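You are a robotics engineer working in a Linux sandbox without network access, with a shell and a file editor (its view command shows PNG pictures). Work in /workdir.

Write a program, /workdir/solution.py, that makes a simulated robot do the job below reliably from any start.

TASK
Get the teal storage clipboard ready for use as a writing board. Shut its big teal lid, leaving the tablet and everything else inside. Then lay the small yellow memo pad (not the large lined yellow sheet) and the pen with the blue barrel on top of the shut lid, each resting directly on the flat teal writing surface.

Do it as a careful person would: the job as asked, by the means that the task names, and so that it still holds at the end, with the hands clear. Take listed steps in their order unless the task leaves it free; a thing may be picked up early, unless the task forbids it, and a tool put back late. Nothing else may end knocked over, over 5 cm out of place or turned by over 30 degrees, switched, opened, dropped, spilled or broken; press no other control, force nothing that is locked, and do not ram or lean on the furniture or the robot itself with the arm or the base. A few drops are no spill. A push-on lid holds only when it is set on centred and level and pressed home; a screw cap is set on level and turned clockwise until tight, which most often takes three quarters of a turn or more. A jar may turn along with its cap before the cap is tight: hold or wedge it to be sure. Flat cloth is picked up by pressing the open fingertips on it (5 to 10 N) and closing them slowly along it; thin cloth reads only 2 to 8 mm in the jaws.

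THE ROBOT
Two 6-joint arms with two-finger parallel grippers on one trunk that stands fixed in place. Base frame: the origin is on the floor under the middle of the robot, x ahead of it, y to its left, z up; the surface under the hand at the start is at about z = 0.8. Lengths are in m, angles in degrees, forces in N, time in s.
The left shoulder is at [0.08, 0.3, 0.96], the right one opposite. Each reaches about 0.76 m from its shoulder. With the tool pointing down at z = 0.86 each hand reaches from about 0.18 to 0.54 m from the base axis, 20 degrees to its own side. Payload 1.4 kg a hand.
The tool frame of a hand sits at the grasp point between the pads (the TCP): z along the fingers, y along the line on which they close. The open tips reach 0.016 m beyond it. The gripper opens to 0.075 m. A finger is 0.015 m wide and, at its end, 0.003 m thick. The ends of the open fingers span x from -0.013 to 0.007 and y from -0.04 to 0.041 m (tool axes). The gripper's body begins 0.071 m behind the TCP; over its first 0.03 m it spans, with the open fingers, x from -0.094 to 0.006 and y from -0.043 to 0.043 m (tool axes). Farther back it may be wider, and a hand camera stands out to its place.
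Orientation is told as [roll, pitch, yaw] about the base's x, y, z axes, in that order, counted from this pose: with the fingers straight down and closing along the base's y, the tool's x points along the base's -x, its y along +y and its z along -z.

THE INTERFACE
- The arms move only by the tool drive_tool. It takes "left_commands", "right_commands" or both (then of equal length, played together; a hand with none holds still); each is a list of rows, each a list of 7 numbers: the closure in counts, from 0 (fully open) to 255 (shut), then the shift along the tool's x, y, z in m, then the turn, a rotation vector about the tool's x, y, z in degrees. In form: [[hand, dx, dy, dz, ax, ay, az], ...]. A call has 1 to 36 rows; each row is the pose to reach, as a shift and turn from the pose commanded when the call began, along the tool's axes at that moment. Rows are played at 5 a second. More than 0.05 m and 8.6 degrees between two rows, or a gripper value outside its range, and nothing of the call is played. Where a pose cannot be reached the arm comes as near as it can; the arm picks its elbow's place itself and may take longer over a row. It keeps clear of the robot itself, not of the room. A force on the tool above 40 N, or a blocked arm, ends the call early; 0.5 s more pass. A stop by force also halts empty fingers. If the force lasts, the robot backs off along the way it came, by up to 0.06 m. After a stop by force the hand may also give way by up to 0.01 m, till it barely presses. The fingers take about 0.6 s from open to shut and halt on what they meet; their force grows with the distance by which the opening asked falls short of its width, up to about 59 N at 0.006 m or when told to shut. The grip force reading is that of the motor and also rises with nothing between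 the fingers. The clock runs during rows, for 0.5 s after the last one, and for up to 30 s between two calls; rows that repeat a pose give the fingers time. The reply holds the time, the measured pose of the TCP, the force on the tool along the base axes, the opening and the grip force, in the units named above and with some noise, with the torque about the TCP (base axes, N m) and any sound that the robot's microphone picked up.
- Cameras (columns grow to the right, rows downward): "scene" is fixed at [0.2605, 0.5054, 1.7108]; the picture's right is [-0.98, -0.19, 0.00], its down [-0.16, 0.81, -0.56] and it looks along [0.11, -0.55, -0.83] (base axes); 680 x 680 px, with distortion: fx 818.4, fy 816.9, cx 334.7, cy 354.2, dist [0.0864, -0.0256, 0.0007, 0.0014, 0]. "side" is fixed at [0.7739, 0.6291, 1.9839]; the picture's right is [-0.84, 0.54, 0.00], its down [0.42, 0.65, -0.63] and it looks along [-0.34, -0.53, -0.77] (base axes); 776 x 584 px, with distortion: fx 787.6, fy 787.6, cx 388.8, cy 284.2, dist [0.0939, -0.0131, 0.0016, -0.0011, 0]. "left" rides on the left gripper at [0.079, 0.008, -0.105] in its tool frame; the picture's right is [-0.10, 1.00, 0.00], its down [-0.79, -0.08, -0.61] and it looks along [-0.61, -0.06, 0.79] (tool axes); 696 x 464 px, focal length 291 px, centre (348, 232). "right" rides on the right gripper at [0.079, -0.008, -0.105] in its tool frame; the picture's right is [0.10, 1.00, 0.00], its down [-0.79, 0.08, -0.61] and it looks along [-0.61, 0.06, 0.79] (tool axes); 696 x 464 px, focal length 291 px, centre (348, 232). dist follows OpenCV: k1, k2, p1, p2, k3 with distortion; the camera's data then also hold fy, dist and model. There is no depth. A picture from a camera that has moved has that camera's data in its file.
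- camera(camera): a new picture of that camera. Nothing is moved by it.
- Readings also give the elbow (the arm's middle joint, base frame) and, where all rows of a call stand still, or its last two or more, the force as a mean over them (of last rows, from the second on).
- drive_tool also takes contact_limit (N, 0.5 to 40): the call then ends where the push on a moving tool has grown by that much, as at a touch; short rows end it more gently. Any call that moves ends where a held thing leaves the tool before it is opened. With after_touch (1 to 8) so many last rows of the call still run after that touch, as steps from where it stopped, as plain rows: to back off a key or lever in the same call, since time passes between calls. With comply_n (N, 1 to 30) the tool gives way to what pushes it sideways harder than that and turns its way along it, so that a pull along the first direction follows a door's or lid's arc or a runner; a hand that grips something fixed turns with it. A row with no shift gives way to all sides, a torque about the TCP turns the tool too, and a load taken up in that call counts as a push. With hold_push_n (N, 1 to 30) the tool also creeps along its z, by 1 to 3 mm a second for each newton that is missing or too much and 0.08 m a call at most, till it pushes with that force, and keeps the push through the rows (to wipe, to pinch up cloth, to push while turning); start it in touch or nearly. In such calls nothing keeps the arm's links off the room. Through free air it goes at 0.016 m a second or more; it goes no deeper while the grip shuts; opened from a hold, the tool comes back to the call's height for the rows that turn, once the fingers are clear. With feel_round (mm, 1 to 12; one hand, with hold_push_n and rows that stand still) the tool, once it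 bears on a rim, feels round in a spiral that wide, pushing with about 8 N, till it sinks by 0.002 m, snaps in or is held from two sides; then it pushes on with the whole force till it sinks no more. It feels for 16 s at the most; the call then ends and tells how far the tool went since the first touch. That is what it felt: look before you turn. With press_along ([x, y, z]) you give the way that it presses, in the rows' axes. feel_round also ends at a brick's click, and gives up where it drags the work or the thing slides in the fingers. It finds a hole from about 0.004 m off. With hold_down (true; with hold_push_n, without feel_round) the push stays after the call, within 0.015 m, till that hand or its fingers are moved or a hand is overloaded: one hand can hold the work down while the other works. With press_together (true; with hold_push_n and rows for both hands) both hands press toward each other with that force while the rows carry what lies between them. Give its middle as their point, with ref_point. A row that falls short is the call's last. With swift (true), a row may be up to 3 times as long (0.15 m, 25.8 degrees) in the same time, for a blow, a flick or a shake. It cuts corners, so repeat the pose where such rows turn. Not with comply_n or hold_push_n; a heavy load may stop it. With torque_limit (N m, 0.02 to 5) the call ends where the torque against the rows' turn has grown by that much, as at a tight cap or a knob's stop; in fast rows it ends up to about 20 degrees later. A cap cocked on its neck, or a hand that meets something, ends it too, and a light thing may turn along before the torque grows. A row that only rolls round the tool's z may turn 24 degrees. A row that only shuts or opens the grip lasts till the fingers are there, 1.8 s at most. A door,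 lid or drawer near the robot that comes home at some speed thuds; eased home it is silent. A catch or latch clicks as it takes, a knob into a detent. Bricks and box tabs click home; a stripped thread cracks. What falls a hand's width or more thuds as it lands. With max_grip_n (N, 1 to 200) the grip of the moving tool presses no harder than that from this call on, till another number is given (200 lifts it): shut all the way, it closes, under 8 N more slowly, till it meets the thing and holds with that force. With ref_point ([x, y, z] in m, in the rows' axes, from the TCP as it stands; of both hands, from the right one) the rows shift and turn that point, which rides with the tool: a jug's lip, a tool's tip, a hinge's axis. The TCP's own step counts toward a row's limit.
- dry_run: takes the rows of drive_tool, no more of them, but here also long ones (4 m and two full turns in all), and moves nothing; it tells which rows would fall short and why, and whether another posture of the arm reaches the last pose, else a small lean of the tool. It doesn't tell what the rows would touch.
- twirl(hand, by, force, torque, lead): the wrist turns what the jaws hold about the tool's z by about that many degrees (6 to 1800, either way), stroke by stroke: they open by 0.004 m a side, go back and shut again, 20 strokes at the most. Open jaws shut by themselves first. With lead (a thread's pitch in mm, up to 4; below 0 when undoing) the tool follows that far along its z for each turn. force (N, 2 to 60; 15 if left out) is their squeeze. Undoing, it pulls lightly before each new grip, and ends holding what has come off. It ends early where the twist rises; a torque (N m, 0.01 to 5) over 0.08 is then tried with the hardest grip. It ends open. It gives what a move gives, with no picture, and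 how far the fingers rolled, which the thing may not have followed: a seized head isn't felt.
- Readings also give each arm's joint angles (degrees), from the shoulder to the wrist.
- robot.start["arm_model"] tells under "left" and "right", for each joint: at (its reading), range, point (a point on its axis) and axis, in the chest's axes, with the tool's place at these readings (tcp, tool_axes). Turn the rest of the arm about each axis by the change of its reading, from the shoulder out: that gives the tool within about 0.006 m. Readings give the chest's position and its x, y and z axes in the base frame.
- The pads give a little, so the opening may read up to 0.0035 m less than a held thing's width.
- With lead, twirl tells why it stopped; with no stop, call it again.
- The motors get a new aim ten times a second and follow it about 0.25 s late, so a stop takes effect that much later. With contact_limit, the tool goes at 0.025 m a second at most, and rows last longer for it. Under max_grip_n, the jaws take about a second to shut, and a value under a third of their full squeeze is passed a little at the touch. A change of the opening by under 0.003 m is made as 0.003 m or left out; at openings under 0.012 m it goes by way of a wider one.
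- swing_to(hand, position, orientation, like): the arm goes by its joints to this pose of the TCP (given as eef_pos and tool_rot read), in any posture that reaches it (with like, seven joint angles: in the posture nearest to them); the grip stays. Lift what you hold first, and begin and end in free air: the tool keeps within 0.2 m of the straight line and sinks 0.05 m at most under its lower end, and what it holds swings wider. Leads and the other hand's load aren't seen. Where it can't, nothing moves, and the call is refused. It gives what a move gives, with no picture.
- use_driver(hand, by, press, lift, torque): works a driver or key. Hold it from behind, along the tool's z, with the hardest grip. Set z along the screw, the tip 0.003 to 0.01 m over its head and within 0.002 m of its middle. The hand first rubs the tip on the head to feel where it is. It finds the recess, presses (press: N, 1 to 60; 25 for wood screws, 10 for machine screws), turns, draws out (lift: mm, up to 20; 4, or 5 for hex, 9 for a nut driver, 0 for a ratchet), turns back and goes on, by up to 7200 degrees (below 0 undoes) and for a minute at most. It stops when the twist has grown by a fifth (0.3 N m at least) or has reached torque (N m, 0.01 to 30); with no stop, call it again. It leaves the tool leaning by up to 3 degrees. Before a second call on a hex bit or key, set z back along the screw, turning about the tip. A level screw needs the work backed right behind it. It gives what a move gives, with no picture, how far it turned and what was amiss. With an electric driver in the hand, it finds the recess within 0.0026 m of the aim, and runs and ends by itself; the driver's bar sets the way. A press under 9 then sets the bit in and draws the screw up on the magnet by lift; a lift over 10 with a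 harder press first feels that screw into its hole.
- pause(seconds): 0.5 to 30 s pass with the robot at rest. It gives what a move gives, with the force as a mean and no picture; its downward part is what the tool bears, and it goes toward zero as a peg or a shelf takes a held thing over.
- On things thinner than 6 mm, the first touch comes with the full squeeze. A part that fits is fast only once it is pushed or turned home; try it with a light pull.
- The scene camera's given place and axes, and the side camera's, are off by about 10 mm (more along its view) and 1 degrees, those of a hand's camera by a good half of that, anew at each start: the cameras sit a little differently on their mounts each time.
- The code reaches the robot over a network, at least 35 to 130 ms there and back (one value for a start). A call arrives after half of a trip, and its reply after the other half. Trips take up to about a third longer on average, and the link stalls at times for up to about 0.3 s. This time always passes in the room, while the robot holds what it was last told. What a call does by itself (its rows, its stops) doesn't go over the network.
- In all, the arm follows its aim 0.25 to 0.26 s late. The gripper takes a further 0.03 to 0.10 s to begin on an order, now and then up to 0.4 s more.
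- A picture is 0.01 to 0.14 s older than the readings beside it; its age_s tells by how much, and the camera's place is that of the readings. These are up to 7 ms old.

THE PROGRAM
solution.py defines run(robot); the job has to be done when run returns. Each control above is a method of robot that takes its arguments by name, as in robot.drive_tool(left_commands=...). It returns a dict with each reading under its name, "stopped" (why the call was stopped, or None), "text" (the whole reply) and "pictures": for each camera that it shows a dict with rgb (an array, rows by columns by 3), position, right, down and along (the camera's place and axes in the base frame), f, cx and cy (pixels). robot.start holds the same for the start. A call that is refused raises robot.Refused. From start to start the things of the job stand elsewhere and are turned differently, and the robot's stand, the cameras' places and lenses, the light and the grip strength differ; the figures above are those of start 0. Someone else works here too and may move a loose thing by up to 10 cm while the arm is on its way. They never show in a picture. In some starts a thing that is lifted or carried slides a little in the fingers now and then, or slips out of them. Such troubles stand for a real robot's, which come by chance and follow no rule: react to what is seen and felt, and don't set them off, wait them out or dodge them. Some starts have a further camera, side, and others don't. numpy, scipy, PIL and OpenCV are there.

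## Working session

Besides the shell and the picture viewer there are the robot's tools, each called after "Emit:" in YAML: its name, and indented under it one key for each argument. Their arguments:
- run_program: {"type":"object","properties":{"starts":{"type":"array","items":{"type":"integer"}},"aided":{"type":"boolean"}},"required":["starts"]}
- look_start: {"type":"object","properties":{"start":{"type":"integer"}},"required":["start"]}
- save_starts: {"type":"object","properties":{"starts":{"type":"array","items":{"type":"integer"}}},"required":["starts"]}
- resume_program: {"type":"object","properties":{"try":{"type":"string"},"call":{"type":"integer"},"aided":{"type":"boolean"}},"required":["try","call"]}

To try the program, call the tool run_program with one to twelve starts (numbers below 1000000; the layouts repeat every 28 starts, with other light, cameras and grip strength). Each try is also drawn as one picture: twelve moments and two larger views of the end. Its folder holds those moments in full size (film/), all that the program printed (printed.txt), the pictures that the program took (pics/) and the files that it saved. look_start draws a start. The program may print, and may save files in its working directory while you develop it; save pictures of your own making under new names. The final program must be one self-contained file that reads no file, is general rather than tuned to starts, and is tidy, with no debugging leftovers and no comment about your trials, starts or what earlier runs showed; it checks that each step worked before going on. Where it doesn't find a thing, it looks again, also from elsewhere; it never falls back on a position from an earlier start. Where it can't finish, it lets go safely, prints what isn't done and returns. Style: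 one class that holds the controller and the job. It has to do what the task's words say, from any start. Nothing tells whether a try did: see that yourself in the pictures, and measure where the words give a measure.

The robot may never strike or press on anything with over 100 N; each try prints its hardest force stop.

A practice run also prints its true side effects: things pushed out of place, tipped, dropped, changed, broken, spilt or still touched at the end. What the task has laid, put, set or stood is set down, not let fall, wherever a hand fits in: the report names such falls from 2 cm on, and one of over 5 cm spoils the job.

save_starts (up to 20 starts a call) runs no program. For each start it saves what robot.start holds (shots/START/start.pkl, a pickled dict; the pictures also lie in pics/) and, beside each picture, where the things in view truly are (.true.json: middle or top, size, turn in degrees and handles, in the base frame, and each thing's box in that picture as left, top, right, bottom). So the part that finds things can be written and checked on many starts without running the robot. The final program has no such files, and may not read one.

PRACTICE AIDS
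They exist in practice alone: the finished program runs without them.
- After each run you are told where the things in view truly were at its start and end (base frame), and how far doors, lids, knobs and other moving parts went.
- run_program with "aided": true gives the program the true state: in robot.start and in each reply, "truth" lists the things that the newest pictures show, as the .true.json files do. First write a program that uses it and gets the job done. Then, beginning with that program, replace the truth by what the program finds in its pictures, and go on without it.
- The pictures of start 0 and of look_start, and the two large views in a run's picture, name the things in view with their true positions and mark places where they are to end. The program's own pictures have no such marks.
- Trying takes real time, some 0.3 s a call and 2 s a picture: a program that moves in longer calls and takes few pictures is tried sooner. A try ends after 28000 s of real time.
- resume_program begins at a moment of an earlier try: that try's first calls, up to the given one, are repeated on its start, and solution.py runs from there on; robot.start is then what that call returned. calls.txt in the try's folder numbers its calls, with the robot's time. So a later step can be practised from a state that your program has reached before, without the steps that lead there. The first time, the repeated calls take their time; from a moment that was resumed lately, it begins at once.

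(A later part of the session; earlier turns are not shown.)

```bash
cd /workdir && cat dev/core.py
```

```text
"""Shut the teal storage clipboard, then lay the memo pad and the blue pen on its lid.

The right hand does the work. One Kalman filter holds the errors of its joints and of its
camera's mount together with the places of the things. Every picture from that camera refines
the filter by matching the things' silhouettes to the edges of colour masks.

Lengths are in metres and angles in degrees. Poses are 4x4 matrices, single or stacked.
"""
import itertools

import cv2
import numpy as np
from numpy.linalg import inv, norm
from scipy.spatial.transform import Rotation


def pose(x=0, y=0, z=0, roll=0, pitch=0, yaw=0):
    values = np.stack(np.broadcast_arrays(x, y, z, roll, pitch, yaw), -1).astype(float)
    flat = values.reshape(-1, 6)
    frames = np.tile(np.eye(4), (len(flat), 1, 1))
    frames[:, :3, :3] = Rotation.from_euler("xyz", flat[:, 3:], degrees=True).as_matrix()
    frames[:, :3, 3] = flat[:, :3]
    return frames.reshape(values.shape[:-1] + (4, 4))


def apply(frame, points):
    return points @ np.swapaxes(frame[..., :3, :3], -1, -2) + frame[..., None, :3, 3]


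def raised(frame, height):
    return pose(z=height) @ frame


def resting(frame, points, level):
    """A pose moved up or down till the lowest of its points is on a level."""
    return raised(frame, level - apply(frame, points)[..., 2].min(-1))


def values_of(frame):
    """x, y, z, roll, pitch and yaw of a pose."""
    return np.r_[frame[:3, 3], Rotation.from_matrix(frame[:3, :3]).as_euler("xyz", degrees=True)]


def turn_of(frame):
    """The rotation vector of a pose."""
    turns = Rotation.from_matrix(frame[..., :3, :3].reshape(-1, 3, 3))
    return turns.as_rotvec(degrees=True).reshape(frame.shape[:-2] + (3,))


def line(start, end):
    """Poses along the straight way from start (left out) to end."""
    change = inv(start) @ end
    shift, turn = change[:3, 3], turn_of(change)
    count = int(max(norm(shift) / 0.015, norm(turn) / 8)) + 1
    shares = np.arange(1, count + 1)[:, None] / count
    steps = pose(*(shares * shift).T)
    steps[:, :3, :3] = Rotation.from_rotvec(shares * turn, degrees=True).as_matrix()
    return start @ steps


def grid(*axes):
    return np.array(list(itertools.product(*axes)), float)


def slab(low, high, radius=1e-6, count=13):
    """Points round the lower and upper rim of a box with rounded corners."""
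    low, high = np.array(low), np.array(high)
    shares = grid(*[np.linspace(0, 1, count)] * 2)
    rim = low[:2] + shares[(shares % 1 == 0).any(1)] * (high - low)[:2]
    core = np.clip(rim, low[:2] + radius, high[:2] - radius)
    rim = core + radius * (rim - core) / norm(rim - core, axis=1, keepdims=True)
    return np.array([(x, y, z) for z in (low[2], high[2]) for x, y in rim])


def box_distance(points, solid):
    """Signed distance of points from the bounding box of a solid."""
    beyond = np.maximum(solid.min(0) - points, points - solid.max(0))
    return norm(np.maximum(beyond, 0), axis=-1) + np.minimum(beyond.max(-1), 0)


def sample(mask, pixels):
    """A mask's values at a table of pixels; NaN where it is hidden or ends."""
    pixels = np.clip(pixels, -9, 9999).astype(np.float32)
    return cv2.remap(mask, pixels, None, cv2.INTER_LINEAR, borderValue=np.nan)


def edge_offsets(mask, pixels, normals, reach=60):
    """How far along each outward normal the nearest edge of the mask lies; NaN for none."""
    steps = np.arange(-reach, reach + 1)
    values = sample(mask, pixels[:, None] + steps[:, None] * normals[:, None]) - 0.5
    inner, outer = values[:, :-1], values[:, 1:]
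    leaves = (inner >= 0) & (outer < 0)
    offsets = np.where(leaves, steps[:-1] + inner / np.where(leaves, inner - outer, 1), np.nan)
    nearest = np.argmin(np.where(leaves, abs(offsets), np.inf), axis=1)
    return offsets[np.arange(len(offsets)), nearest]


DESK = 0.8
DOWN = np.diag([-1.0, 1.0, -1.0, 1.0])

# The hand, in the tool frame. A shut finger's sections are: z, back x, front x, inner y, outer y.
FINGER = np.array([(0.0158, -0.0007, 0.0042, 0, 0.0018),
                   (0.013, -0.0067, 0.0086, 0, 0.0018),
                   (-0.0127, -0.0312, 0.008, 0.0013, 0.0065),
                   (-0.045, -0.0516, 0.0081, 0.0017, 0.0202),
                   (-0.065, -0.063, 0.012, 0.002, 0.022)])
TIP = FINGER[0, 0]
PALM = slab((-0.11, -0.062, -0.2), (0.012, 0.062, -0.06), count=5)
CAMERA_CASE = slab((0.06, -0.03, -0.135), (0.11, 0.015, -0.09), count=2)
FULL_GAP = 0.075

# The clipboard: x along the hinge toward the clip, y toward the hinge, origin under its middle.
# The lid, its latch and its clip are given from the hinge.
BOARD_HEIGHT = 0.028
HINGE = pose(0, 0.1235, 0.017)
TRAY = slab((-0.1815, -0.118, 0.002), (0.1815, 0.1215, 0.019), 0.022, 19)
FLAP_ZONE = slab((-0.19, -0.13, 0), (-0.131, 0.13, BOARD_HEIGHT))
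LID = slab((-0.13, -0.244, 0), (0.1815, -0.003, 0.011), 0.012, 19)
KNUCKLES = slab((-0.125, -0.008, -0.005), (0.16, 0.005, 0.005))
LATCH = slab((-0.025, -0.252, -0.017), (0.029, -0.244, 0.011), count=2)
CLIP = slab((0.128, -0.186, 0), (0.1815, -0.061, 0.03), count=2)
WRITING_AREA = np.array([(-0.128, -0.115), (0.15, 0.115)])

# The loose things: x along their length, origin in their middle.
ITEMS = {"pad": slab((-0.048, -0.028, -0.0045), (0.048, 0.028, 0.0045), count=9),
         "pen": slab((-0.073, -0.0055, -0.005), (0.07, 0.0055, 0.005))}
PAD_FACES = [grid((-0.048, 0.048), (-0.028, 0.028), [0.0045]),
             grid((-0.048, 0.048), [0.028], (-0.0045, 0.0045)),
             grid([-0.048], (-0.028, 0.028), (-0.0045, 0.0045)),
             grid([0.048], (-0.028, 0.028), (-0.0045, 0.0045))]
BARREL = slab((-0.005, -0.005, -0.061), (0.005, 0.005, 0.02), 0.005, 4)[:, ::-1]
PEN_CLIP = grid((-0.058, -0.019), (0, 0.008), (-0.002, 0.002))
PEN_GRIP = grid(np.linspace(0.03, 0.054, 9), [0], [0.002])

# Colours as lowest and highest (hue, saturation, value).
COLOURS = {"board": ((160, 0.36, 0), (205, 1, 9)),
           "pad": ((34, 0.25, 0), (95, 1, 9)),
           "pen": ((214, 0.26, 0), (275, 1, 9)),
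           "tablet": ((0, 0, 0), (360, 0.36, 0.15)),
           "fingers": ((0, 0, 0), (360, 0.31, 0.53))}
# How far a true silhouette may lie from that of its model.
SHAPE_ERROR = {"board": 0.002, "pad": 0.0004, "pen": 0.0015, "fingers": 0.0003}

# The filter's state. A thing's slot holds its pose; the board's ends with the lid's angle.
JOINTS, PLAY, SHIFT, MOUNT = slice(0, 6), slice(6, 12), slice(12, 15), slice(15, 21)
SLOTS = {"pad": slice(21, 27), "pen": slice(27, 33), "board": slice(33, 40)}
LID_ANGLE, LID_SLOT, STATE_SIZE = 39, slice(39, 40), 40
PLAY_SPREAD = (0.2, 0.1, 0.1, 0.15, 0.15, 0.15)
FLAT_SPREAD = (0.03, 0.03, 0.0007, 0.3, 0.3, 20)
LEANING_SPREAD = (0.03, 0.03, 0.003, 7, 7, 20)

# Working heights, the length of a row's step, and forces in N.
HOVER, NEAR, CARRY_ROOM = 0.06, 0.03, 0.015
BRISK, CAREFUL, SLOW = 0.03, 0.012, 0.005
GRIP_FORCE, LATCH_FORCE = 18, 29
OPENINGS = {"pad": (FULL_GAP, 0.066), "pen": (0.034, 0.02)}

STEPS = {"lid": "shutting the lid", "pad": "laying the memo pad on the lid",
         "pen": "laying the blue pen on the lid"}


class ClipboardJob:
    """The controller of the right arm, its picture of the desk, and the job."""

    def __init__(self, robot):
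        self.robot = robot
        self.reading = robot.start
        self.read_arm_model()
        self.aim = self.joints()
        self.gap = FULL_GAP
        self.clicked = False
        self.known = set()
        self.done = set()

        picture = robot.start["pictures"]["right"]
        self.lens = picture
        self.mount = inv(self.chain(self.aim)[-1]) @ self.given_camera(picture)
        height, width, _ = picture["rgb"].shape
        grey = picture["rgb"][-height // 10:, 2 * width // 5:3 * width // 5].mean((0, 1)) + 1
        brightness = np.median(picture["rgb"][:height // 2].max(-1))
        self.white_balance = grey.mean() / grey * 143 / np.clip(brightness, 90, 200)

        self.state, self.cov = np.zeros(STATE_SIZE), np.eye(STATE_SIZE)
        self.assume(JOINTS, 0, (0.6, 0.6, 2, 4, 2, 4))
        self.assume(PLAY, 0, PLAY_SPREAD)
        self.assume(SHIFT, 0, (0.002, 0.002, 0.003))
        self.assume(MOUNT, 0, (0.006, 0.006, 0.006, 0.4, 0.4, 0.4))

    # Kinematics

    def read_arm_model(self):
        model = self.reading["arm_model"]["right"]
        chest = np.array(self.reading["chest position"])
        self.driven = norm(model["axis"], axis=1) > 0.5
        self.home, self.limits, self.axes, self.pivots = (
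            np.array(model[key])[self.driven] for key in ("at", "range", "axis", "point"))
        self.axes /= norm(self.axes, axis=1, keepdims=True)
        self.pivots += chest
        self.twists = np.zeros((6, 4, 4))
        self.twists[:, :3, :3] = np.cross(np.eye(3), self.axes[:, None])
        self.twists[:, :3, 3] = np.cross(self.pivots, self.axes)
        self.home_tool = pose(*(chest + model["tcp"]))
        self.home_tool[:3, :3] = Rotation.from_matrix(model["tool_axes"]).as_matrix().T

    def chain(self, joints):
        """How each link is moved from the home posture; last comes the tool's pose."""
        links = [np.eye(4)]
        for twist, angle in zip(self.twists, np.moveaxis(np.radians(joints - self.home), -1, 0)):
            angle = angle[..., None, None]
            screw = np.eye(4) + np.sin(angle) * twist + (1 - np.cos(angle)) * (twist @ twist)
            links.append(links[-1] @ screw)
        return links[1:] + [links[-1] @ self.home_tool]

    def joints(self):
        return np.array(self.reading["right_joint angles"])[self.driven]

    def footing(self, state):
        """The shift of the whole arm; the readings are nearly true in the home posture."""
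        stray = self.chain(self.home + state[..., JOINTS])[-1] - self.home_tool
        return pose(*(state[..., SHIFT] - stray[..., :3, 3]).T)

    def tool(self, joints=None, state=None):
        """The tool's true pose at the given joint readings, else at the present ones."""
        joints = self.joints() if joints is None else joints
        state = self.state if state is None else state
        return self.footing(state) @ self.chain(joints + state[..., JOINTS] + state[..., PLAY])[-1]

    def solve(self, goals):
        """Joint readings for stacked true poses, and their least room to a limit (-1: no way)."""
        goals = inv(self.footing(self.state)) @ goals
        low, high = (self.limits + np.outer((0, 0, 12, 0, 0, 0), (1, 0))).T
        joints = np.tile(self.home, (len(goals), 1))
        for _ in range(25):
            *links, tool = self.chain(joints + self.state[JOINTS])
            error = np.c_[(goals - tool)[:, :3, 3], 0.2 * np.radians(turn_of(goals @ inv(tool)))]
            slopes = []
            for link, axis, pivot in zip(links, self.axes, self.pivots):
                axis, lever = link[:, :3, :3] @ axis, tool[:, :3, 3] - apply(link, pivot[None])[:, 0]
                slopes.append(np.c_[np.cross(axis, lever), 0.2 * axis])
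            slopes = np.stack(slopes, 1)
            damped = slopes @ np.swapaxes(slopes, 1, 2) + 1e-4 * np.eye(6)
            change = np.degrees(np.linalg.solve(damped, slopes @ error[..., None])[..., 0])
            change /= np.maximum(1, abs(change).max(1, keepdims=True) / 20)
            joints = np.clip(joints + change, low, high)
        room = np.minimum(joints - low, high - joints).min(1)
        return joints, np.where(norm(error, axis=1) < 5e-4, room, -1)

    def strain(self, *goal_sets):
        """A cost for nearing the joints' limits in any of the sets; infinite if out of reach."""
        room = self.solve(np.concatenate(goal_sets))[1].reshape(len(goal_sets), -1).min(0)
        return np.where(room > 2.5, np.maximum(0, 15 - room) / 10, np.inf)

    # Moving

    def note(self, reply):
        self.reading = reply
        self.clicked |= "click" in reply["text"]

    def play(self, postures, step=CAREFUL, rest=1, **options):
        """Drive through the postures with the jaws at self.gap. False if the call ended early."""
        knots = np.vstack([self.aim, postures])
        way = np.vstack([np.linspace(a, b, 40) for a, b in zip(knots, knots[1:])])
        frames = self.chain(way)[-1]
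        steps = inv(frames[:-1]) @ frames[1:]
        effort = np.maximum(norm(steps[:, :3, 3], axis=1) / step, norm(turn_of(steps), axis=1) / 7)
        effort = np.r_[0, np.cumsum(effort + 1e-9)]
        marks = np.linspace(0, effort[-1], int(effort[-1]) + 2)[1:]
        marks = np.r_[marks, [effort[-1]] * rest]
        way = np.column_stack([np.interp(marks, effort, angles) for angles in way.T])
        closure = round(255 * (1 - self.gap / FULL_GAP))
        for stretch in np.array_split(way, (len(way) + 35) // 36):
            changes = inv(self.chain(self.aim)[-1]) @ self.chain(stretch)[-1]
            rows = [[closure, *row] for row in np.c_[changes[:, :3, 3], turn_of(changes)].tolist()]
            self.note(self.robot.drive_tool(right_commands=rows, **options))
            self.aim = stretch[-1]
            if self.reading["stopped"] or "short by" in self.reading["text"]:
                self.stay()
                return False
        return True

    def stay(self):
        """After an early end the commanded pose is unknown: make it the present one."""
        self.aim, here = self.joints(), self.reading
        try:
            self.note(self.robot.swing_to(hand="right", position=here["right_eef_pos"],
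                                          orientation=here["right_tool_rot"],
                                          like=here["right_joint angles"]))
        except self.robot.Refused:
            pass

    def lag(self):
        """How far friction and weight keep the joints from their aim."""
        return self.aim - self.joints()

    def glide(self, *goals, step=CAREFUL, lag=0):
        """Move the tool along straight lines, as far as the arm can follow them."""
        way = np.vstack([line(a, b) for a, b in zip((self.tool(), *goals), goals)])
        postures, room = self.solve(way)
        count = np.argmax(np.r_[room, -1] < 0)
        postures = np.clip(postures[:count] + lag, *self.limits.T)
        return count > 0 and self.play(postures, step) and count == len(way)

    def set_jaws(self, gap):
        self.gap = gap
        self.play([self.aim], rest=2, max_grip_n=GRIP_FORCE)

    def way_is_free(self, posture):
        """Whether a turn of the joints keeps the hand off things, or no nearer than at its ends."""
        frames = self.tool(np.linspace(self.joints(), posture, 25))
        points = apply(frames, self.hand_points(FULL_GAP))
        room = np.minimum(self.clearance(points), points[..., 2].min(-1) - DESK - 0.01)
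        return room.min() > min(room[0], room[-1], 0.035) - 0.005

    def travel(self, goal):
        """Go to a pose in free air by the joints; if that way is blocked, over a high posture."""
        posture = self.solve(goal[None])[0][0]
        if self.way_is_free(posture):
            return self.play([posture], BRISK)
< truncated lines 320-728 >
... 30, -20, 55), (0.45, 0.3, 0.6)):
            yield apply(pose(*self.pivots[0], yaw=bearing), np.array([(distance, 0, 0)]))[0, :2]

    def find(self, name, afresh=False):
        """Look from place to place till the thing is seen. Gives all that the last look showed."""
        used = [self.camera(self.state)[:3, 3]] if afresh else []
        self.gap = FULL_GAP
        for place in self.places_to_search(name):
            if place is None:
                camera = self.camera(self.state)
                target = np.vstack([apply(camera @ frame, solid)
                                    for frame, solid in self.parts(name, self.state)])
                target += 0.02 * np.sign(target - target.mean(0))
            else:
                reach, height = (0.15, 0.2) if name == "board" else (0.07, 0.01)
                target = apply(pose(*place, DESK), slab((-reach, -reach, 0), (reach, reach, height)))
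            goal = self.viewpoint(target, (0.38, 0.46, 0.54) if name == "board" else (0.24, 0.3), used)
            if goal is not None and self.travel(goal):
                used.append(self.camera(self.state)[:3, 3])
                seen = self.look()
                if name in seen:
                    return seen
        return set()

    # The lid

    def lid_is_up(self):
        return self.state[LID_ANGLE] > 8

    def lid_way(self, along, slant, first_tilt):
        """Poses that put the open jaws round the lid's free edge, ease it down and draw out."""
        start = self.state[LID_ANGLE]
        angle = np.r_[start - 20, start, np.linspace(start, 14, 8), 12, 12]
        radius = np.r_[0.33, 0.31, np.linspace(0.213, 0.227, 8), 0.25, 0.29]
        tilt = np.interp(angle, (14, 91), (-22, first_tilt))
        return (self.frame("board") @ HINGE @ pose(roll=-angle) @ pose(along, -radius, roll=tilt + 90)
                @ pose(pitch=-slant) @ DOWN)

    def ease_lid_down(self):
        styles = grid((-0.085, -0.1, -0.06), range(5, 46, 10), (25, 35, 43, 50))
        ways = np.stack([self.lid_way(*style) for style in styles], 1)
        cost = self.strain(*ways) + norm((styles - (-0.085, 25, 43)) / (0.1, 40, 40), axis=1)
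        if not np.isfinite(cost.min()):
            raise RuntimeError("the lid is out of reach")
        style = styles[np.argmin(cost)]
        self.gap = FULL_GAP
        if not (self.travel(self.lid_way(*style)[0]) and self.is_still_there("board", 0.025)):
            return
        if not self.glide(*self.lid_way(*style)[1:]):
            self.glide(self.tool() @ pose(z=-0.07))
        self.rise()
        if "board" not in self.look():
            self.assume(LID_SLOT, 1, [2])

    def touch(self, goal):
        """The height at which the hand comes to rest under a light push that is always the same."""
        self.play(self.solve(raised(goal, [NEAR]))[0])
        self.play(self.solve(raised(goal, [-0.007]))[0], SLOW, rest=2)
        return self.tool()[2, 3]

    def press(self, goal, excess):
        """Push down harder and harder, till the force is by some excess over that at a click."""
        limit = LATCH_FORCE
        for depth in np.arange(0.014, 0.1, 0.007):
            pressed = self.play(self.solve(raised(goal, [-depth]))[0], SLOW)
            force = self.reading["right_ft_force"][2]
            if self.clicked:
                limit = min(limit, force + excess)
            if not pressed or force > limit:
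                break

    def press_latch(self):
        """Press the lid home with shut fingers. The latch clicks a little before it takes."""
        spot = apply(self.frame("board"), np.array([(0.002, -0.1, BOARD_HEIGHT)]))[0]
        goal = self.fingertip_pose([spot])
        if not self.hover_shut(goal):
            return False
        ajar = self.touch(goal)
        for excess in (10, LATCH_FORCE):
            self.press(goal, excess)
            stays_down = self.touch(goal) < ajar - 0.0015
            if stays_down and self.clicked:
                break
        self.rise()
        return stays_down or self.clicked

    def shut_lid(self):
        for _ in range(6):
            if not self.find("board", afresh=True):
                raise RuntimeError("the clipboard was lost from sight")
            if self.lid_is_up():
                self.ease_lid_down()
            elif self.press_latch():
                self.assume(LID_SLOT, 0, [0.3])
                self.done.add("lid")
                return
        raise RuntimeError("the lid does not shut")

    # The pad and the pen

    def grasps(self, name):
        """(cost, tool pose, opening) of the grasps that the arm reaches, the best first."""
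        frame, solid = self.grasp_frame(name), ITEMS[name]
        rolls = (0, -4, 4) if name == "pad" else (0, -6, 6, -12, 12, -18, 18, -24, 24)
        alongs = np.linspace(-0.6, 0.6, 5) * solid[:, 0].max()
        flip, lean, roll, along = grid((0, 180), range(-40, 41, 10), rolls, alongs).T
        holds = pose(along, roll=roll) @ pose(pitch=lean, yaw=flip) @ DOWN @ pose(z=-0.011)
        goals = frame @ resting(holds, self.hand_points(np.ptp(solid[:, 1])), solid[:, 2].min())
        ease = (self.strain(goals, raised(goals, HOVER)) + abs(lean) / 25 + abs(along) / 0.01
                + abs(roll) / max(rolls) * 3 + abs(self.solve(goals)[0][:, 5] - self.aim[5]) / 200)
        found = []
        for narrowed, gap in enumerate(OPENINGS[name]):
            points = apply(goals, self.hand_points(gap))
            room = self.clearance(points, self.neighbours(name))
            cost = ease + narrowed + np.maximum(0, 0.005 - room) / 0.002
            usable = np.isfinite(cost) & (room > -0.001)
            usable &= apply(goals, CAMERA_CASE)[..., 2].min(1) > frame[2, 3] + 0.01
            found += [(cost[i], goals[i], gap) for i in np.flatnonzero(usable)]
        return sorted(found, key=lambda grasp: grasp[0])

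    def grasp_frame(self, name):
        """A thing's frame, leaving out how far the pen has rolled."""
        return pose(*self.state[SLOTS[name]] * (1, 1, 1, name != "pen", 1, 1))

    def neighbours(self, name):
        others = {"clip", *ITEMS} - {name}
        return others if self.lies_on_board(name) else others | {"board"}

    def lies_flat(self, name):
        return np.ptp(apply(self.grasp_frame(name), ITEMS[name])[:, 2]) < 0.016

    def lies_on_board(self, name):
        return self.lies_flat(name) and self.frame(name)[2, 3] > DESK + BOARD_HEIGHT

    def load(self, name, hold):
        """The points of the hand and of the thing that it holds, in the tool frame."""
        return np.vstack([self.hand_points(OPENINGS[name][0]), apply(inv(hold), ITEMS[name])])

    def carry_way(self, name, hold, spot):
        """The tool poses that hold a thing level, just high enough, over its place and a spot."""
        ends = np.stack([pose(*self.state[SLOTS[name]] * (1, 1, 1, 0, 0, 1)), spot]) @ hold
        room = CARRY_ROOM * (1 if self.lies_flat(name) else 1.4)
        return resting(ends, self.load(name, hold), DESK + BOARD_HEIGHT + room)

    def placement(self, name, hold):
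        """(cost, the thing's pose) of the best spot on the lid that can be reached with a hold."""
        solid, load, others = ITEMS[name], self.load(name, hold), {"clip", *ITEMS} - {name}
        along, across, turn = grid(np.arange(-0.09, 0.11, 0.02), np.arange(-0.08, 0.081, 0.02),
                                   range(-150, 151, 15)).T
        yaw = values_of(inv(self.frame("board")) @ self.frame(name))[5]
        local = pose(along, across, BOARD_HEIGHT + solid[:, 2].max(), yaw=yaw + turn)
        spots = self.frame("board") @ local
        margin = self.writing_room(apply(spots, solid))
        room = self.clearance(apply(spots @ hold, load), others)
        # The pen may roll a little; the pad keeps to the end without the clip to leave it room.
        wish = {"pad": 0.022, "pen": 0.04}[name]
        cost = (np.maximum(0, wish - margin) / 0.006 + np.maximum(0, 0.025 - room) / 0.008
                + abs(across) / 0.2 + abs(turn) / 150)
        if name == "pad":
            cost += apply(local, solid)[..., 0].max(1) / 0.025 + 2
        free = (margin > 0.01) & (room > 0.006)
        if free.any():
            spots, goals = spots[free], spots[free] @ hold
            cost = cost[free] + self.strain(goals, raised(goals, HOVER))
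            for i in np.argsort(cost)[:min(40, np.isfinite(cost).sum())]:
                way = line(*self.carry_way(name, hold, spots[i]))
                room = self.clearance(apply(way, load), others)
                if room.min() > min(0.01, room[0] - 0.002) and self.solve(way)[1].min() > 2:
                    return cost[i], spots[i]
        return np.inf, None

    def plan(self, name):
        """The best grasp that also serves to lay the thing on the lid: (pose, opening, spot)."""
        best, least = None, np.inf
        for cost, grasp, gap in self.grasps(name)[:20]:
            if cost + 1 > least:
                break
            further_cost, spot = self.placement(name, inv(self.grasp_frame(name)) @ grasp)
            if cost + further_cost < least:
                best, least = (grasp, gap, spot), cost + further_cost
        return best

    def holds(self, name):
        return abs(self.reading["right_finger_gap"] - np.ptp(ITEMS[name][:, 1])) < 0.006

    def pick(self, name, grasp, gap):
        """Come down on the thing, checking on the way that it still lies there, and grip it."""
        self.gap = gap
        if not self.travel(raised(grasp, HOVER)):
            return False
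        self.set_jaws(gap)
        for tolerance, height in ((0.015, NEAR), (0.005, None)):
            before = self.state[SLOTS[name]].copy()
            if not self.is_still_there(name, tolerance):
                return False
            now = self.state[SLOTS[name]]
            turn = (now[5] - before[5] + 90) % 180 - 90
            grasp = pose(*now[:3], yaw=turn) @ pose(*-before[:3]) @ grasp
            if height:
                self.glide(raised(grasp, height))
        # Only beside a thing that lies flat do the fingertips find something to stop on.
        borne = self.lies_flat(name) and not self.lies_on_board(name)
        if self.lower(grasp, 0.009 if borne else 0.002) > 0.015:
            return False
        self.set_jaws(0)
        if not self.holds(name):
            self.set_jaws(gap)
        return self.gap == 0

    def carry(self, name, hold, spot):
        """Take the thing low over a spot on the lid, for as long as it stays in the jaws."""
        for goal in self.carry_way(name, hold, spot):
            if not (self.glide(goal) and self.glide(goal, lag=self.lag()) and self.holds(name)):
                break

    def set_down(self, name, hold):
        """Set the thing, if it is still held, on whatever is under it, and open the jaws."""
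        place, solid = self.tool() @ inv(hold), ITEMS[name]
        level = DESK + BOARD_HEIGHT * (self.overhang(apply(place, solid)).min() < 0)
        goal = resting(self.tool(), self.load(name, hold), level)
        if self.holds(name) and goal[2, 3] < self.tool()[2, 3]:
            self.lower(goal, 0.021)
        x, y, *_, yaw = values_of(place)
        self.assume(SLOTS[name], (x, y, level + solid[:, 2].max(), 0, 0, yaw), FLAT_SPREAD)
        self.set_jaws(OPENINGS[name][0])

    def rake(self, name):
        """Drag a thing that the jaws cannot get round into the open with the shut fingertips."""
        points = apply(self.frame(name), ITEMS[name])
        top = self.frame(name)[:3, 3] + (0, 0, ITEMS[name][:, 2].max())
        ways = apply(pose(yaw=range(0, 360, 15)), grid((0.015, 0.03, 0.05), [0], [0]))
        moved = points + ways[:, :, None]
        room = self.clearance(moved, self.neighbours(name))
        if self.lies_on_board(name):
            room = np.minimum(room, self.writing_room(moved))
        # The desk is sure to go on under the hand's first place; toward the robot it ends.
        astray = top + ways[:, -1] - self.home_tool[:3, 3]
        cost = norm(astray, axis=1) + 3 * np.maximum(0, -astray[:, 0])
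        way = ways[np.argmin(cost - 2 * np.minimum(room, 0.03).sum(1)), -1]
        goal = self.fingertip_pose([top - 0.06 * way, top + way])
        if self.hover_shut(goal):
            self.lower(goal, 0.013)
            self.glide(pose(*way) @ raised(self.tool(), -0.004), step=SLOW, lag=self.lag())

    def is_laid(self, name):
        points = apply(self.frame(name), ITEMS[name])
        return (self.lies_on_board(name) and self.writing_room(points) > 0.004
                and self.clearance(points, self.neighbours(name)) > 0.001)

    def handle(self, name):
        """One attempt to bring a thing onto the lid, or at least to where it can be gripped."""
        plan = self.plan(name)
        if plan is None:
            self.rake(name)
        elif self.pick(name, *plan[:2]):
            hold = inv(self.grasp_frame(name)) @ self.tool()
            try:
                self.carry(name, hold, plan[2])
            finally:
                self.set_down(name, hold)
        self.rise()

    def lay_things(self):
        """Work till the lid, and both things on it, have been seen since the last touch."""
        attempts = dict.fromkeys(ITEMS, 0)
        while True:
            seen = self.find("board")
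            if not seen:
                raise RuntimeError("the clipboard was lost from sight")
            # A thing that keeps failing lets the other go first.
            for name in sorted(ITEMS, key=lambda name: attempts[name] // 4):
                if not (name in seen and self.is_laid(name) or self.find(name)):
                    continue
                if self.is_laid(name):
                    self.done.add(name)
                elif attempts[name] < 12:
                    break
            else:
                return
            attempts[name] += 1
            self.done -= set(ITEMS)
            self.handle(name)

    # The job

    def move_left_hand_aside(self):
        rows = [[0, 0.01 * k, 0.025 * k, -0.012 * k, 0, 0, -4 * k] for k in range(1, 5)]
        self.note(self.robot.drive_tool(left_commands=rows))

    def work(self):
        self.study(self.robot.start["pictures"]["right"], [])
        self.move_left_hand_aside()
        if not self.find("board"):
            raise RuntimeError("the clipboard was not found")
        self.shut_lid()
        self.lay_things()

    def withdraw(self):
        if self.gap < FULL_GAP:
            self.set_jaws(FULL_GAP)
            self.rise()
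        self.travel(raised(self.home_tool, 0.1))

    def run(self):
        for stage in (self.work, self.withdraw):
            try:
                stage()
            except (RuntimeError, self.robot.Refused) as trouble:
                print("Stopped:", trouble)
        left = [step for name, step in STEPS.items() if name not in self.done]
        print("Not done: " + "; ".join(left) if left else "The clipboard is ready.")


def run(robot):
    ClipboardJob(robot).run()
```

```bash
cd /workdir && cat dev/tail.py && cat dev/x_drop.py && cat dev/build.sh dev/sum.sh dev/cyc.sh
```

```text
# ---- development harness (not part of the final program)
import pickle, time, traceback
np.set_printoptions(precision=4, suppress=True, linewidth=220)


class Tap:
    def __init__(s, robot):
        s.r = robot; s.start = robot.start; s.Refused = robot.Refused; s.log = [("start", {}, dict(robot.start), None)]; s.job = None

    def __getattr__(s, name):
        def call(**kw):
            try:
                rep = getattr(s.r, name)(**kw)
            except s.Refused as e:
                s.log.append((name, kw, str(e), None)); say("REFUSED", name, e); raise
            s.log.append((name, kw, dict(rep), None))
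            if name != "camera":
                extra = [l for l in rep["text"].split("\n") if not l.startswith(("left_", "right_", "chest", "t:", "left joints", "right joints"))]
                T = s.job.tool(np.array(rep["right_joint angles"])[s.job.driven])
                low = apply(T, s.job.hand_points(rep["right_finger_gap"]))[:, 2].min()
                say("#%d" % (len(s.log) - 1), name[0], len(kw.get("right_commands", [])), brief(T), "low %.4f" % low,
                    "F", rep["right_ft_force"], "gap", rep["right_finger_gap"], rep["stopped"] or "", extra or "")
            return rep
        return call


DEPTH = [0]
OUT = []


def say(*a):
    OUT.append("  " * DEPTH[0] + " ".join(str(v) for v in a))


def brief(v):
    if isinstance(v, np.ndarray) and v.shape == (4, 4):
        return "<%s %s>" % (v[:3, 3].round(3), Rotation.from_matrix((v @ DOWN)[:3, :3]).as_euler("xyz", degrees=True).round(0))
    if isinstance(v, tuple):
        return "(" + ", ".join(brief(u) for u in v) + ")"
    return "%.4f" % v if isinstance(v, float) else str(v)


def traced(job):
    def wrap(name):
        f = getattr(job, name)
        def g(*a, **k):
            say(name, brief(a)); DEPTH[0] += 1; t = time.process_time()
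            try:
                r = f(*a, **k)
            finally:
                DEPTH[0] -= 1
            say("->", name, brief(r), "%.1fs" % (time.process_time() - t)); return r
        setattr(job, name, g)
    for name in "find ease_lid_down press_latch touch plan pick carry set_down lower handle rake stay".split():
        if hasattr(job, name): wrap(name)
    fits, fit, study = [], job.fit, job.study
    def fit2(name, *a, **k):
        r = fit(name, *a, **k); fits.append((name, r[1], r[2])); return r
    def study2(picture, *a, **k):
        fits.clear(); seen = study(picture, *a, **k)
        say("#%d" % (len(job.robot.log) - 1), "look", *["%s %s" % (n, np.r_[job.state[SLOTS[n]][:3].round(3), job.state[SLOTS[n]][3:].round(1)].tolist()) for n in sorted(seen)],
            "|", *["%s %.2f/%.2f" % (n[:2], *max([f[1:] for f in fits if f[0] == n and f[1] > .2], key=lambda f: f[1])) for n in sorted({f[0] for f in fits if f[1] > .2})])
        job.robot.log[-1] = job.robot.log[-1][:3] + ((job.state.copy(), set(job.known), job.reading, seen),)
        return seen
    job.fit, job.study = fit2, study2
    return job


def run(robot):
    tap = Tap(robot)
    try:
        tap.job = traced(JOB(tap)); tap.job.run()
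    except Exception:
        print(traceback.format_exc()[-900:]); say(traceback.format_exc())
    finally:
        say("state", tap.job.state[:21])
        open("out.txt", "w").write("\n".join(OUT) + "\n")
        pickle.dump(tap.log, open("log.pkl", "wb"))


JOB = ClipboardJob


class Exp(ClipboardJob):
    def truth(self):
        out = {}
        for cam in ("scene",):
            t = self.robot.camera(camera=cam).get("truth", [])
            for x in (t["things"] if isinstance(t, dict) else t):
                if x["name"] == "memo pad" and abs(x["centre"][2] - 0.807) > 0.0005 or x["name"] in ("blue ballpoint pen",):
                    out[x["name"][-3:]] = (x["centre"], x["yaw"], x.get("tilt"))
        return out

    def lay_things(self):
        rng = np.random.default_rng(int(self.robot.start["pictures"]["right"]["rgb"].sum()) + SEED)
        for k in range(CYCLES):
            name = ("pad", "pen")[k % 2]
            self.find("board"); self.find(name)
            plan = self.plan(name)
            if plan and self.pick(name, *plan[:2]):
                hold = inv(self.grasp_frame(name)) @ self.tool()
                z = BOARD_HEIGHT + CARRY_ROOM + 0.005
                up = pose(*self.frame(name)[:2, 3], DESK + z + 0.02, yaw=yaw_of(self.frame(name))) @ hold
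                for _ in range(300):
                    drop = self.frame("board") @ pose(rng.uniform(-0.09 if name == "pad" else -0.04, 0.17), rng.uniform(-0.15, -0.115), z, yaw=rng.uniform(0, 360))
                    if self.solve(line(up, drop @ hold))[1].min() > 3: break
                self.glide(up, raised(drop @ hold, 0.02), drop @ hold)
                self.set_jaws(OPENINGS[name][0]); self.set_down(name, hold)
            self.rise()
            self.find("board")
            say("CYCLE", k, name, "dropped", self.truth()); n = len(self.robot.log)
            self.done -= set(ITEMS)
            super().lay_things()
            say("RESULT", sorted(self.done), len(self.robot.log) - n, "calls", self.truth())


SEED, CYCLES = 0, 8
JOB = Exp
cd /workdir; cat dev/core.py dev/tail.py $1 > solution.py
for d in runs/$1_*; do echo "$d touch $(grep -- '-> touch' $d/out.txt | awk '{printf $3" "}') click@$(grep 'click' $d/out.txt | sed 's/.*F \[.*, \(.*\)\] gap.*/\1/' | tr '\n' ' ') lower $(grep -- '-> lower' $d/out.txt | awk '{printf $3" "}') pick $(grep -- '-> pick' $d/out.txt | awk '{printf $3" "}') rake $(grep -c -- '-> rake' $d/out.txt) stay $(grep -c -- '-> stay' $d/out.txt) looks $(grep -c ' look' $d/out.txt) $(grep -o "gap [0-9.]* .*[a-z].*" $d/out.txt | grep -v "heard: click" | cut -c1-200)"; done
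sed -n "/^CYCLE $2/,/^RESULT/p" runs/$1/out.txt | grep -v -E "^ *(-> )?(find|plan|lower|carry|set_down) [({N]|-> handle" | sed 's/^ *//; s/  */ /g; s/, / /g; s/0\.\([0-9]\)/.\1/g; s/\. / /g' | cut -c1-${4:-170} | sed -n "${3:-1,60}p"
```

```bash
cd /workdir && sed -n 315,540p dev/core.py
```

```text
        """Go to a pose in free air by the joints; if that way is blocked, over a high posture."""
        posture = self.solve(goal[None])[0][0]
        if self.way_is_free(posture):
            return self.play([posture], BRISK)
        high = self.solve(raised(self.home_tool, [0.1]))[0][0]
        return self.play([high, posture], BRISK)

    def lower(self, goal, overshoot):
        """Sink to a pose, or a little beyond, till the hand bears lightly. Gives its height."""
        self.glide(raised(goal, 0.012), step=SLOW, lag=self.lag())
        lag = self.lag()
        self.glide(raised(goal, -0.001), step=SLOW, lag=lag)
        for depth in np.arange(0.005, overshoot + 0.001, 0.004):
            before = self.tool()[2, 3]
            sunk = self.play(self.solve(raised(goal, [-depth]))[0] + lag, SLOW)
            if not sunk or before - self.tool()[2, 3] < 0.0015:
                break
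        height = self.tool()[2, 3] - goal[2, 3]
        self.play(self.solve(raised(goal, [height - 0.002]))[0] + lag, SLOW)
        return height

    def rise(self, height=HOVER):
        return self.glide(raised(self.tool(), height))

    def bearing(self, spot):
        return np.degrees(np.arctan2(*(spot - self.pivots[0])[1::-1]))

    def fingertip_pose(self, spots):
        """The most upright pose with the fingertips on the first spot that serves the rest too."""
        leans = np.arange(0, 71, 5)
        turns = pose(pitch=-leans, yaw=self.bearing(spots[0])) @ DOWN @ pose(z=-TIP)
        goals = [pose(*spot) @ turns for spot in spots]
        cost = self.strain(*goals, *(raised(goal, HOVER) for goal in goals)) + leans / 20
        return goals[0][np.argmin(cost)] if np.isfinite(cost.min()) else None

    def hover_shut(self, goal):
        """Bring the shut fingers close over a pose, if there is one. True if they got there."""
        if goal is None or not self.travel(raised(goal, HOVER)):
            return False
        self.set_jaws(0)
        return self.glide(raised(goal, NEAR))

    # The picture of the desk

    def belief(self, slot, values, spread):
        """A copy of the filter in which one slot starts afresh."""
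        state, cov = self.state.copy(), self.cov.copy()
        state[slot] = values
        cov[slot, :] = cov[:, slot] = 0
        cov[slot, slot] = np.diag(np.square(spread))
        return state, cov

    def assume(self, slot, values, spread):
        self.state, self.cov = self.belief(slot, values, spread)

    def frame(self, name, state=None):
        state = self.state if state is None else state
        if name == "lid":
            return self.frame("board", state) @ HINGE @ pose(roll=-state[..., LID_ANGLE])
        return pose(*state[..., SLOTS[name]].T[:6])

    @staticmethod
    def finger_parts(gap):
        rings = [grid((back, front), (gap / 2 + inner, gap / 2 + outer), [z])
                 for z, back, front, inner, outer in FINGER]
        return [np.vstack(pair) * (1, side, 1) for pair in zip(rings, rings[1:])
                for side in (-1, 1)]

    def hand_points(self, gap):
        fingers = [np.linspace(part[:4], part[4:], 5).reshape(-1, 3)
                   for part in self.finger_parts(gap)]
        return np.vstack(fingers + [PALM, (PALM + PALM[::-1] * (0, 0, 1)) / (1, 1, 2), CAMERA_CASE])

    def clearance(self, points, names=("board", "clip", "pad", "pen")):
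        """The least distance of each cloud of points from those of the things that are known."""
        lid = self.frame("lid")
        solids = {name: [(self.frame(name), solid)] for name, solid in ITEMS.items()
                  if name in self.known}
        if "board" in self.known:
            solids.update(board=[(self.frame("board"), TRAY), (lid, LID), (lid, LATCH)],
                          clip=[(lid, CLIP)])
        least = np.ones(points.shape[:-2])
        for frame, solid in itertools.chain(*(solids.get(name, []) for name in names)):
            least = np.minimum(least, box_distance(apply(inv(frame), points), solid).min(-1))
        return least

    def writing_room(self, points):
        """How far each cloud of points lies inside the writing surface."""
        local = apply(inv(self.frame("board")), points)
        return -box_distance(local[..., :2], WRITING_AREA).max(-1)

    def overhang(self, points):
        """How far points lie outside the clipboard, seen from above."""
        return box_distance(apply(inv(self.frame("board")), points)[..., :2], TRAY[:, :2])

    def can_rest(self, name, state):
        """Whether a loose thing is borne by the desk or the lid without sticking in them."""
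        frame = self.frame(name, state)
        points = apply(frame, ITEMS[name])
        if self.clearance(points, ["board"]) < -0.007:
            return False
        return abs(points[:, 2].min() - DESK) < 0.009 or self.overhang(frame[None, :3, 3]) < 0.008

    # Seeing

    @staticmethod
    def given_camera(picture):
        frame = pose(*picture["position"])
        frame[:3, :3] = np.column_stack([picture[key] for key in ("right", "down", "along")])
        return frame

    def camera(self, state):
        return self.tool(state=state) @ self.mount @ pose(*state[..., MOUNT].T)

    def project(self, points):
        """Pixels of points that are given in the hand camera's frame."""
        centre = np.array([self.lens["cx"], self.lens["cy"]]) - 0.5
        return centre + self.lens["f"] * points[..., :2] / np.maximum(points[..., 2:], 1e-3)

    def parts(self, name, state):
        """The convex parts of a thing that have its colour, each with its frame in the camera."""
        view = inv(self.camera(state))
        if name == "board":
            lid = view @ self.frame("lid", state)
            return [(view @ self.frame(name, state), TRAY), (lid, LID), (lid, KNUCKLES)]
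        if name == "fingers":
            frame = self.tool(state=state)
            solids = self.finger_parts(self.reading["right_finger_gap"])
        else:
            frame = self.frame(name, state)
            solids = PAD_FACES if name == "pad" else [BARREL, PEN_CLIP]
        return [(view @ frame, solid) for solid in solids]

    def hull(self, frame, solid):
        """The points of a convex solid that make its silhouette, in order, and their pixels."""
        solid = solid[apply(frame, solid)[:, 2] > 0.01]
        pixels = self.project(apply(frame, solid))
        if len(solid) < 3:
            return solid[:0], pixels[:0]
        order = cv2.convexHull(pixels.astype(np.float32), returnPoints=False)[:, 0]
        return solid[order], pixels[order]

    def cover(self, parts, border):
        """The pixels on these parts or within a border of them."""
        canvas = np.zeros(self.lens["rgb"].shape[:2], np.uint8)
        for frame, solid in parts:
            pixels = np.round(self.hull(frame, solid)[1]).astype(np.int32)
            if len(pixels):
                cv2.fillConvexPoly(canvas, pixels, 1)
        return cv2.dilate(canvas, np.ones((2 * border + 1,) * 2, np.uint8)) > 0

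    def hidden(self, name, state):
        """The pixels that tell nothing about a thing."""
        view = inv(self.camera(state))
        parts = [(view @ self.tool(state=state), PALM)]
        if name != "fingers":
            parts += self.parts("fingers", state)
        if name == "board":
            parts.append((view @ self.frame(name, state), FLAP_ZONE))
            if state[LID_ANGLE] < 45:
                parts.append((view @ self.frame("lid", state), CLIP))
        return self.cover(parts, 4 if "fingers" in self.known else 20)

    def outline(self, name, states):
        """Points round the silhouette in the first state: pixels per state, normals, depths."""
        spacing = {"board": 0.01, "pad": 0.003}.get(name, 0.002)
        pieces, polygons = [], []
        for frames, solid in self.parts(name, states):
            corners, pixels = self.hull(frames[0], solid)
            if len(corners) < 3:
                continue
            normals = (np.roll(pixels, -1, 0) - pixels)[:, ::-1] * (1, -1)
            normals /= norm(normals, axis=1, keepdims=True)
            sides = np.roll(corners, -1, 0) - corners
            lengths = np.r_[0, np.cumsum(norm(sides, axis=1))]
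            marks = np.arange(spacing / 2, lengths[-1], spacing)
            share, side = np.modf(np.interp(marks, lengths, np.arange(len(lengths))))
            side = side.astype(int) % len(sides)
            points = apply(frames, corners[side] + share[:, None] * sides[side])
            pieces.append((points, normals[side]))
            polygons.append((normals, (normals * pixels).sum(1)))
        if not pieces:
            return np.zeros((len(states), 0, 2)), np.zeros((0, 2)), np.zeros(0)
        points, normals = (np.concatenate(column, -2) for column in zip(*pieces))
        pixels = self.project(points)
        beside = pixels[0] + 0.3 * normals
        free = np.all([(beside @ out.T > limit).any(1) for out, limit in polygons], 0)
        return pixels[:, free], normals[free], points[0, free, 2]

    @staticmethod
    def colour_mask(rgb, name):
        smooth = cv2.GaussianBlur((rgb / 255).astype(np.float32), (0, 0), 0.8)
        mask = cv2.inRange(cv2.cvtColor(smooth + 0.08, cv2.COLOR_RGB2HSV), *COLOURS[name])
        size = 7 if name == "pen" else 3
        mask = cv2.morphologyEx(mask, cv2.MORPH_CLOSE, np.ones((size, size), np.uint8))
        return cv2.medianBlur(mask, 3).astype(np.float32) / 255

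    def blobs(self, name, mask, picture, camera, level):
        """(x, y, yaw) on a level plane of the likeliest patches of a mask near the arm."""
        length, width = {"board": (0.4, 0.3), "pad": (0.1, 0.06), "pen": (0.085, 0.012)}[name]
        contours, _ = cv2.findContours((mask > 0.5).astype(np.uint8), cv2.RETR_EXTERNAL,
                                       cv2.CHAIN_APPROX_NONE)
        found = []
        for contour in contours:
            slopes = (contour[:, 0] + 0.5 - (picture["cx"], picture["cy"])) / picture["f"]
            rays = np.c_[slopes, np.ones(len(slopes))] @ camera[:3, :3].T
            rays = rays[rays[:, 2] < -0.3]
            if len(rays) < 30:
                continue
            points = camera[:2, 3] + rays[:, :2] * (level - camera[2, 3]) / rays[:, 2:]
            middle = np.median(points, axis=0)
            _, sides, yaw = cv2.minAreaRect(points.astype(np.float32))
            misfit = (abs(max(sides) - length) + abs(min(sides) - width)) / length
            likely = misfit < 0.8 or (name == "board" and max(sides) > 0.1)
            if likely and norm(middle - self.pivots[0, :2]) < 0.9:
                found.append((misfit, (*middle, yaw + 90 * (sides[1] > sides[0]))))
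        return [place for _, place in sorted(found)[:3]]

    def fit(self, name, colour, prior, cov):
        """Update a belief so that the silhouette meets the mask's edges.

        Gives the new belief, the share of the outline in view and how well that share is met.
        """
        information, state, step = inv(cov), prior, 1e-5
        nudges = np.vstack([np.zeros(STATE_SIZE), step * np.eye(STATE_SIZE)])
        for slack in (16, 12, 8, 5, 3, 2, 1, 1, 1):
```

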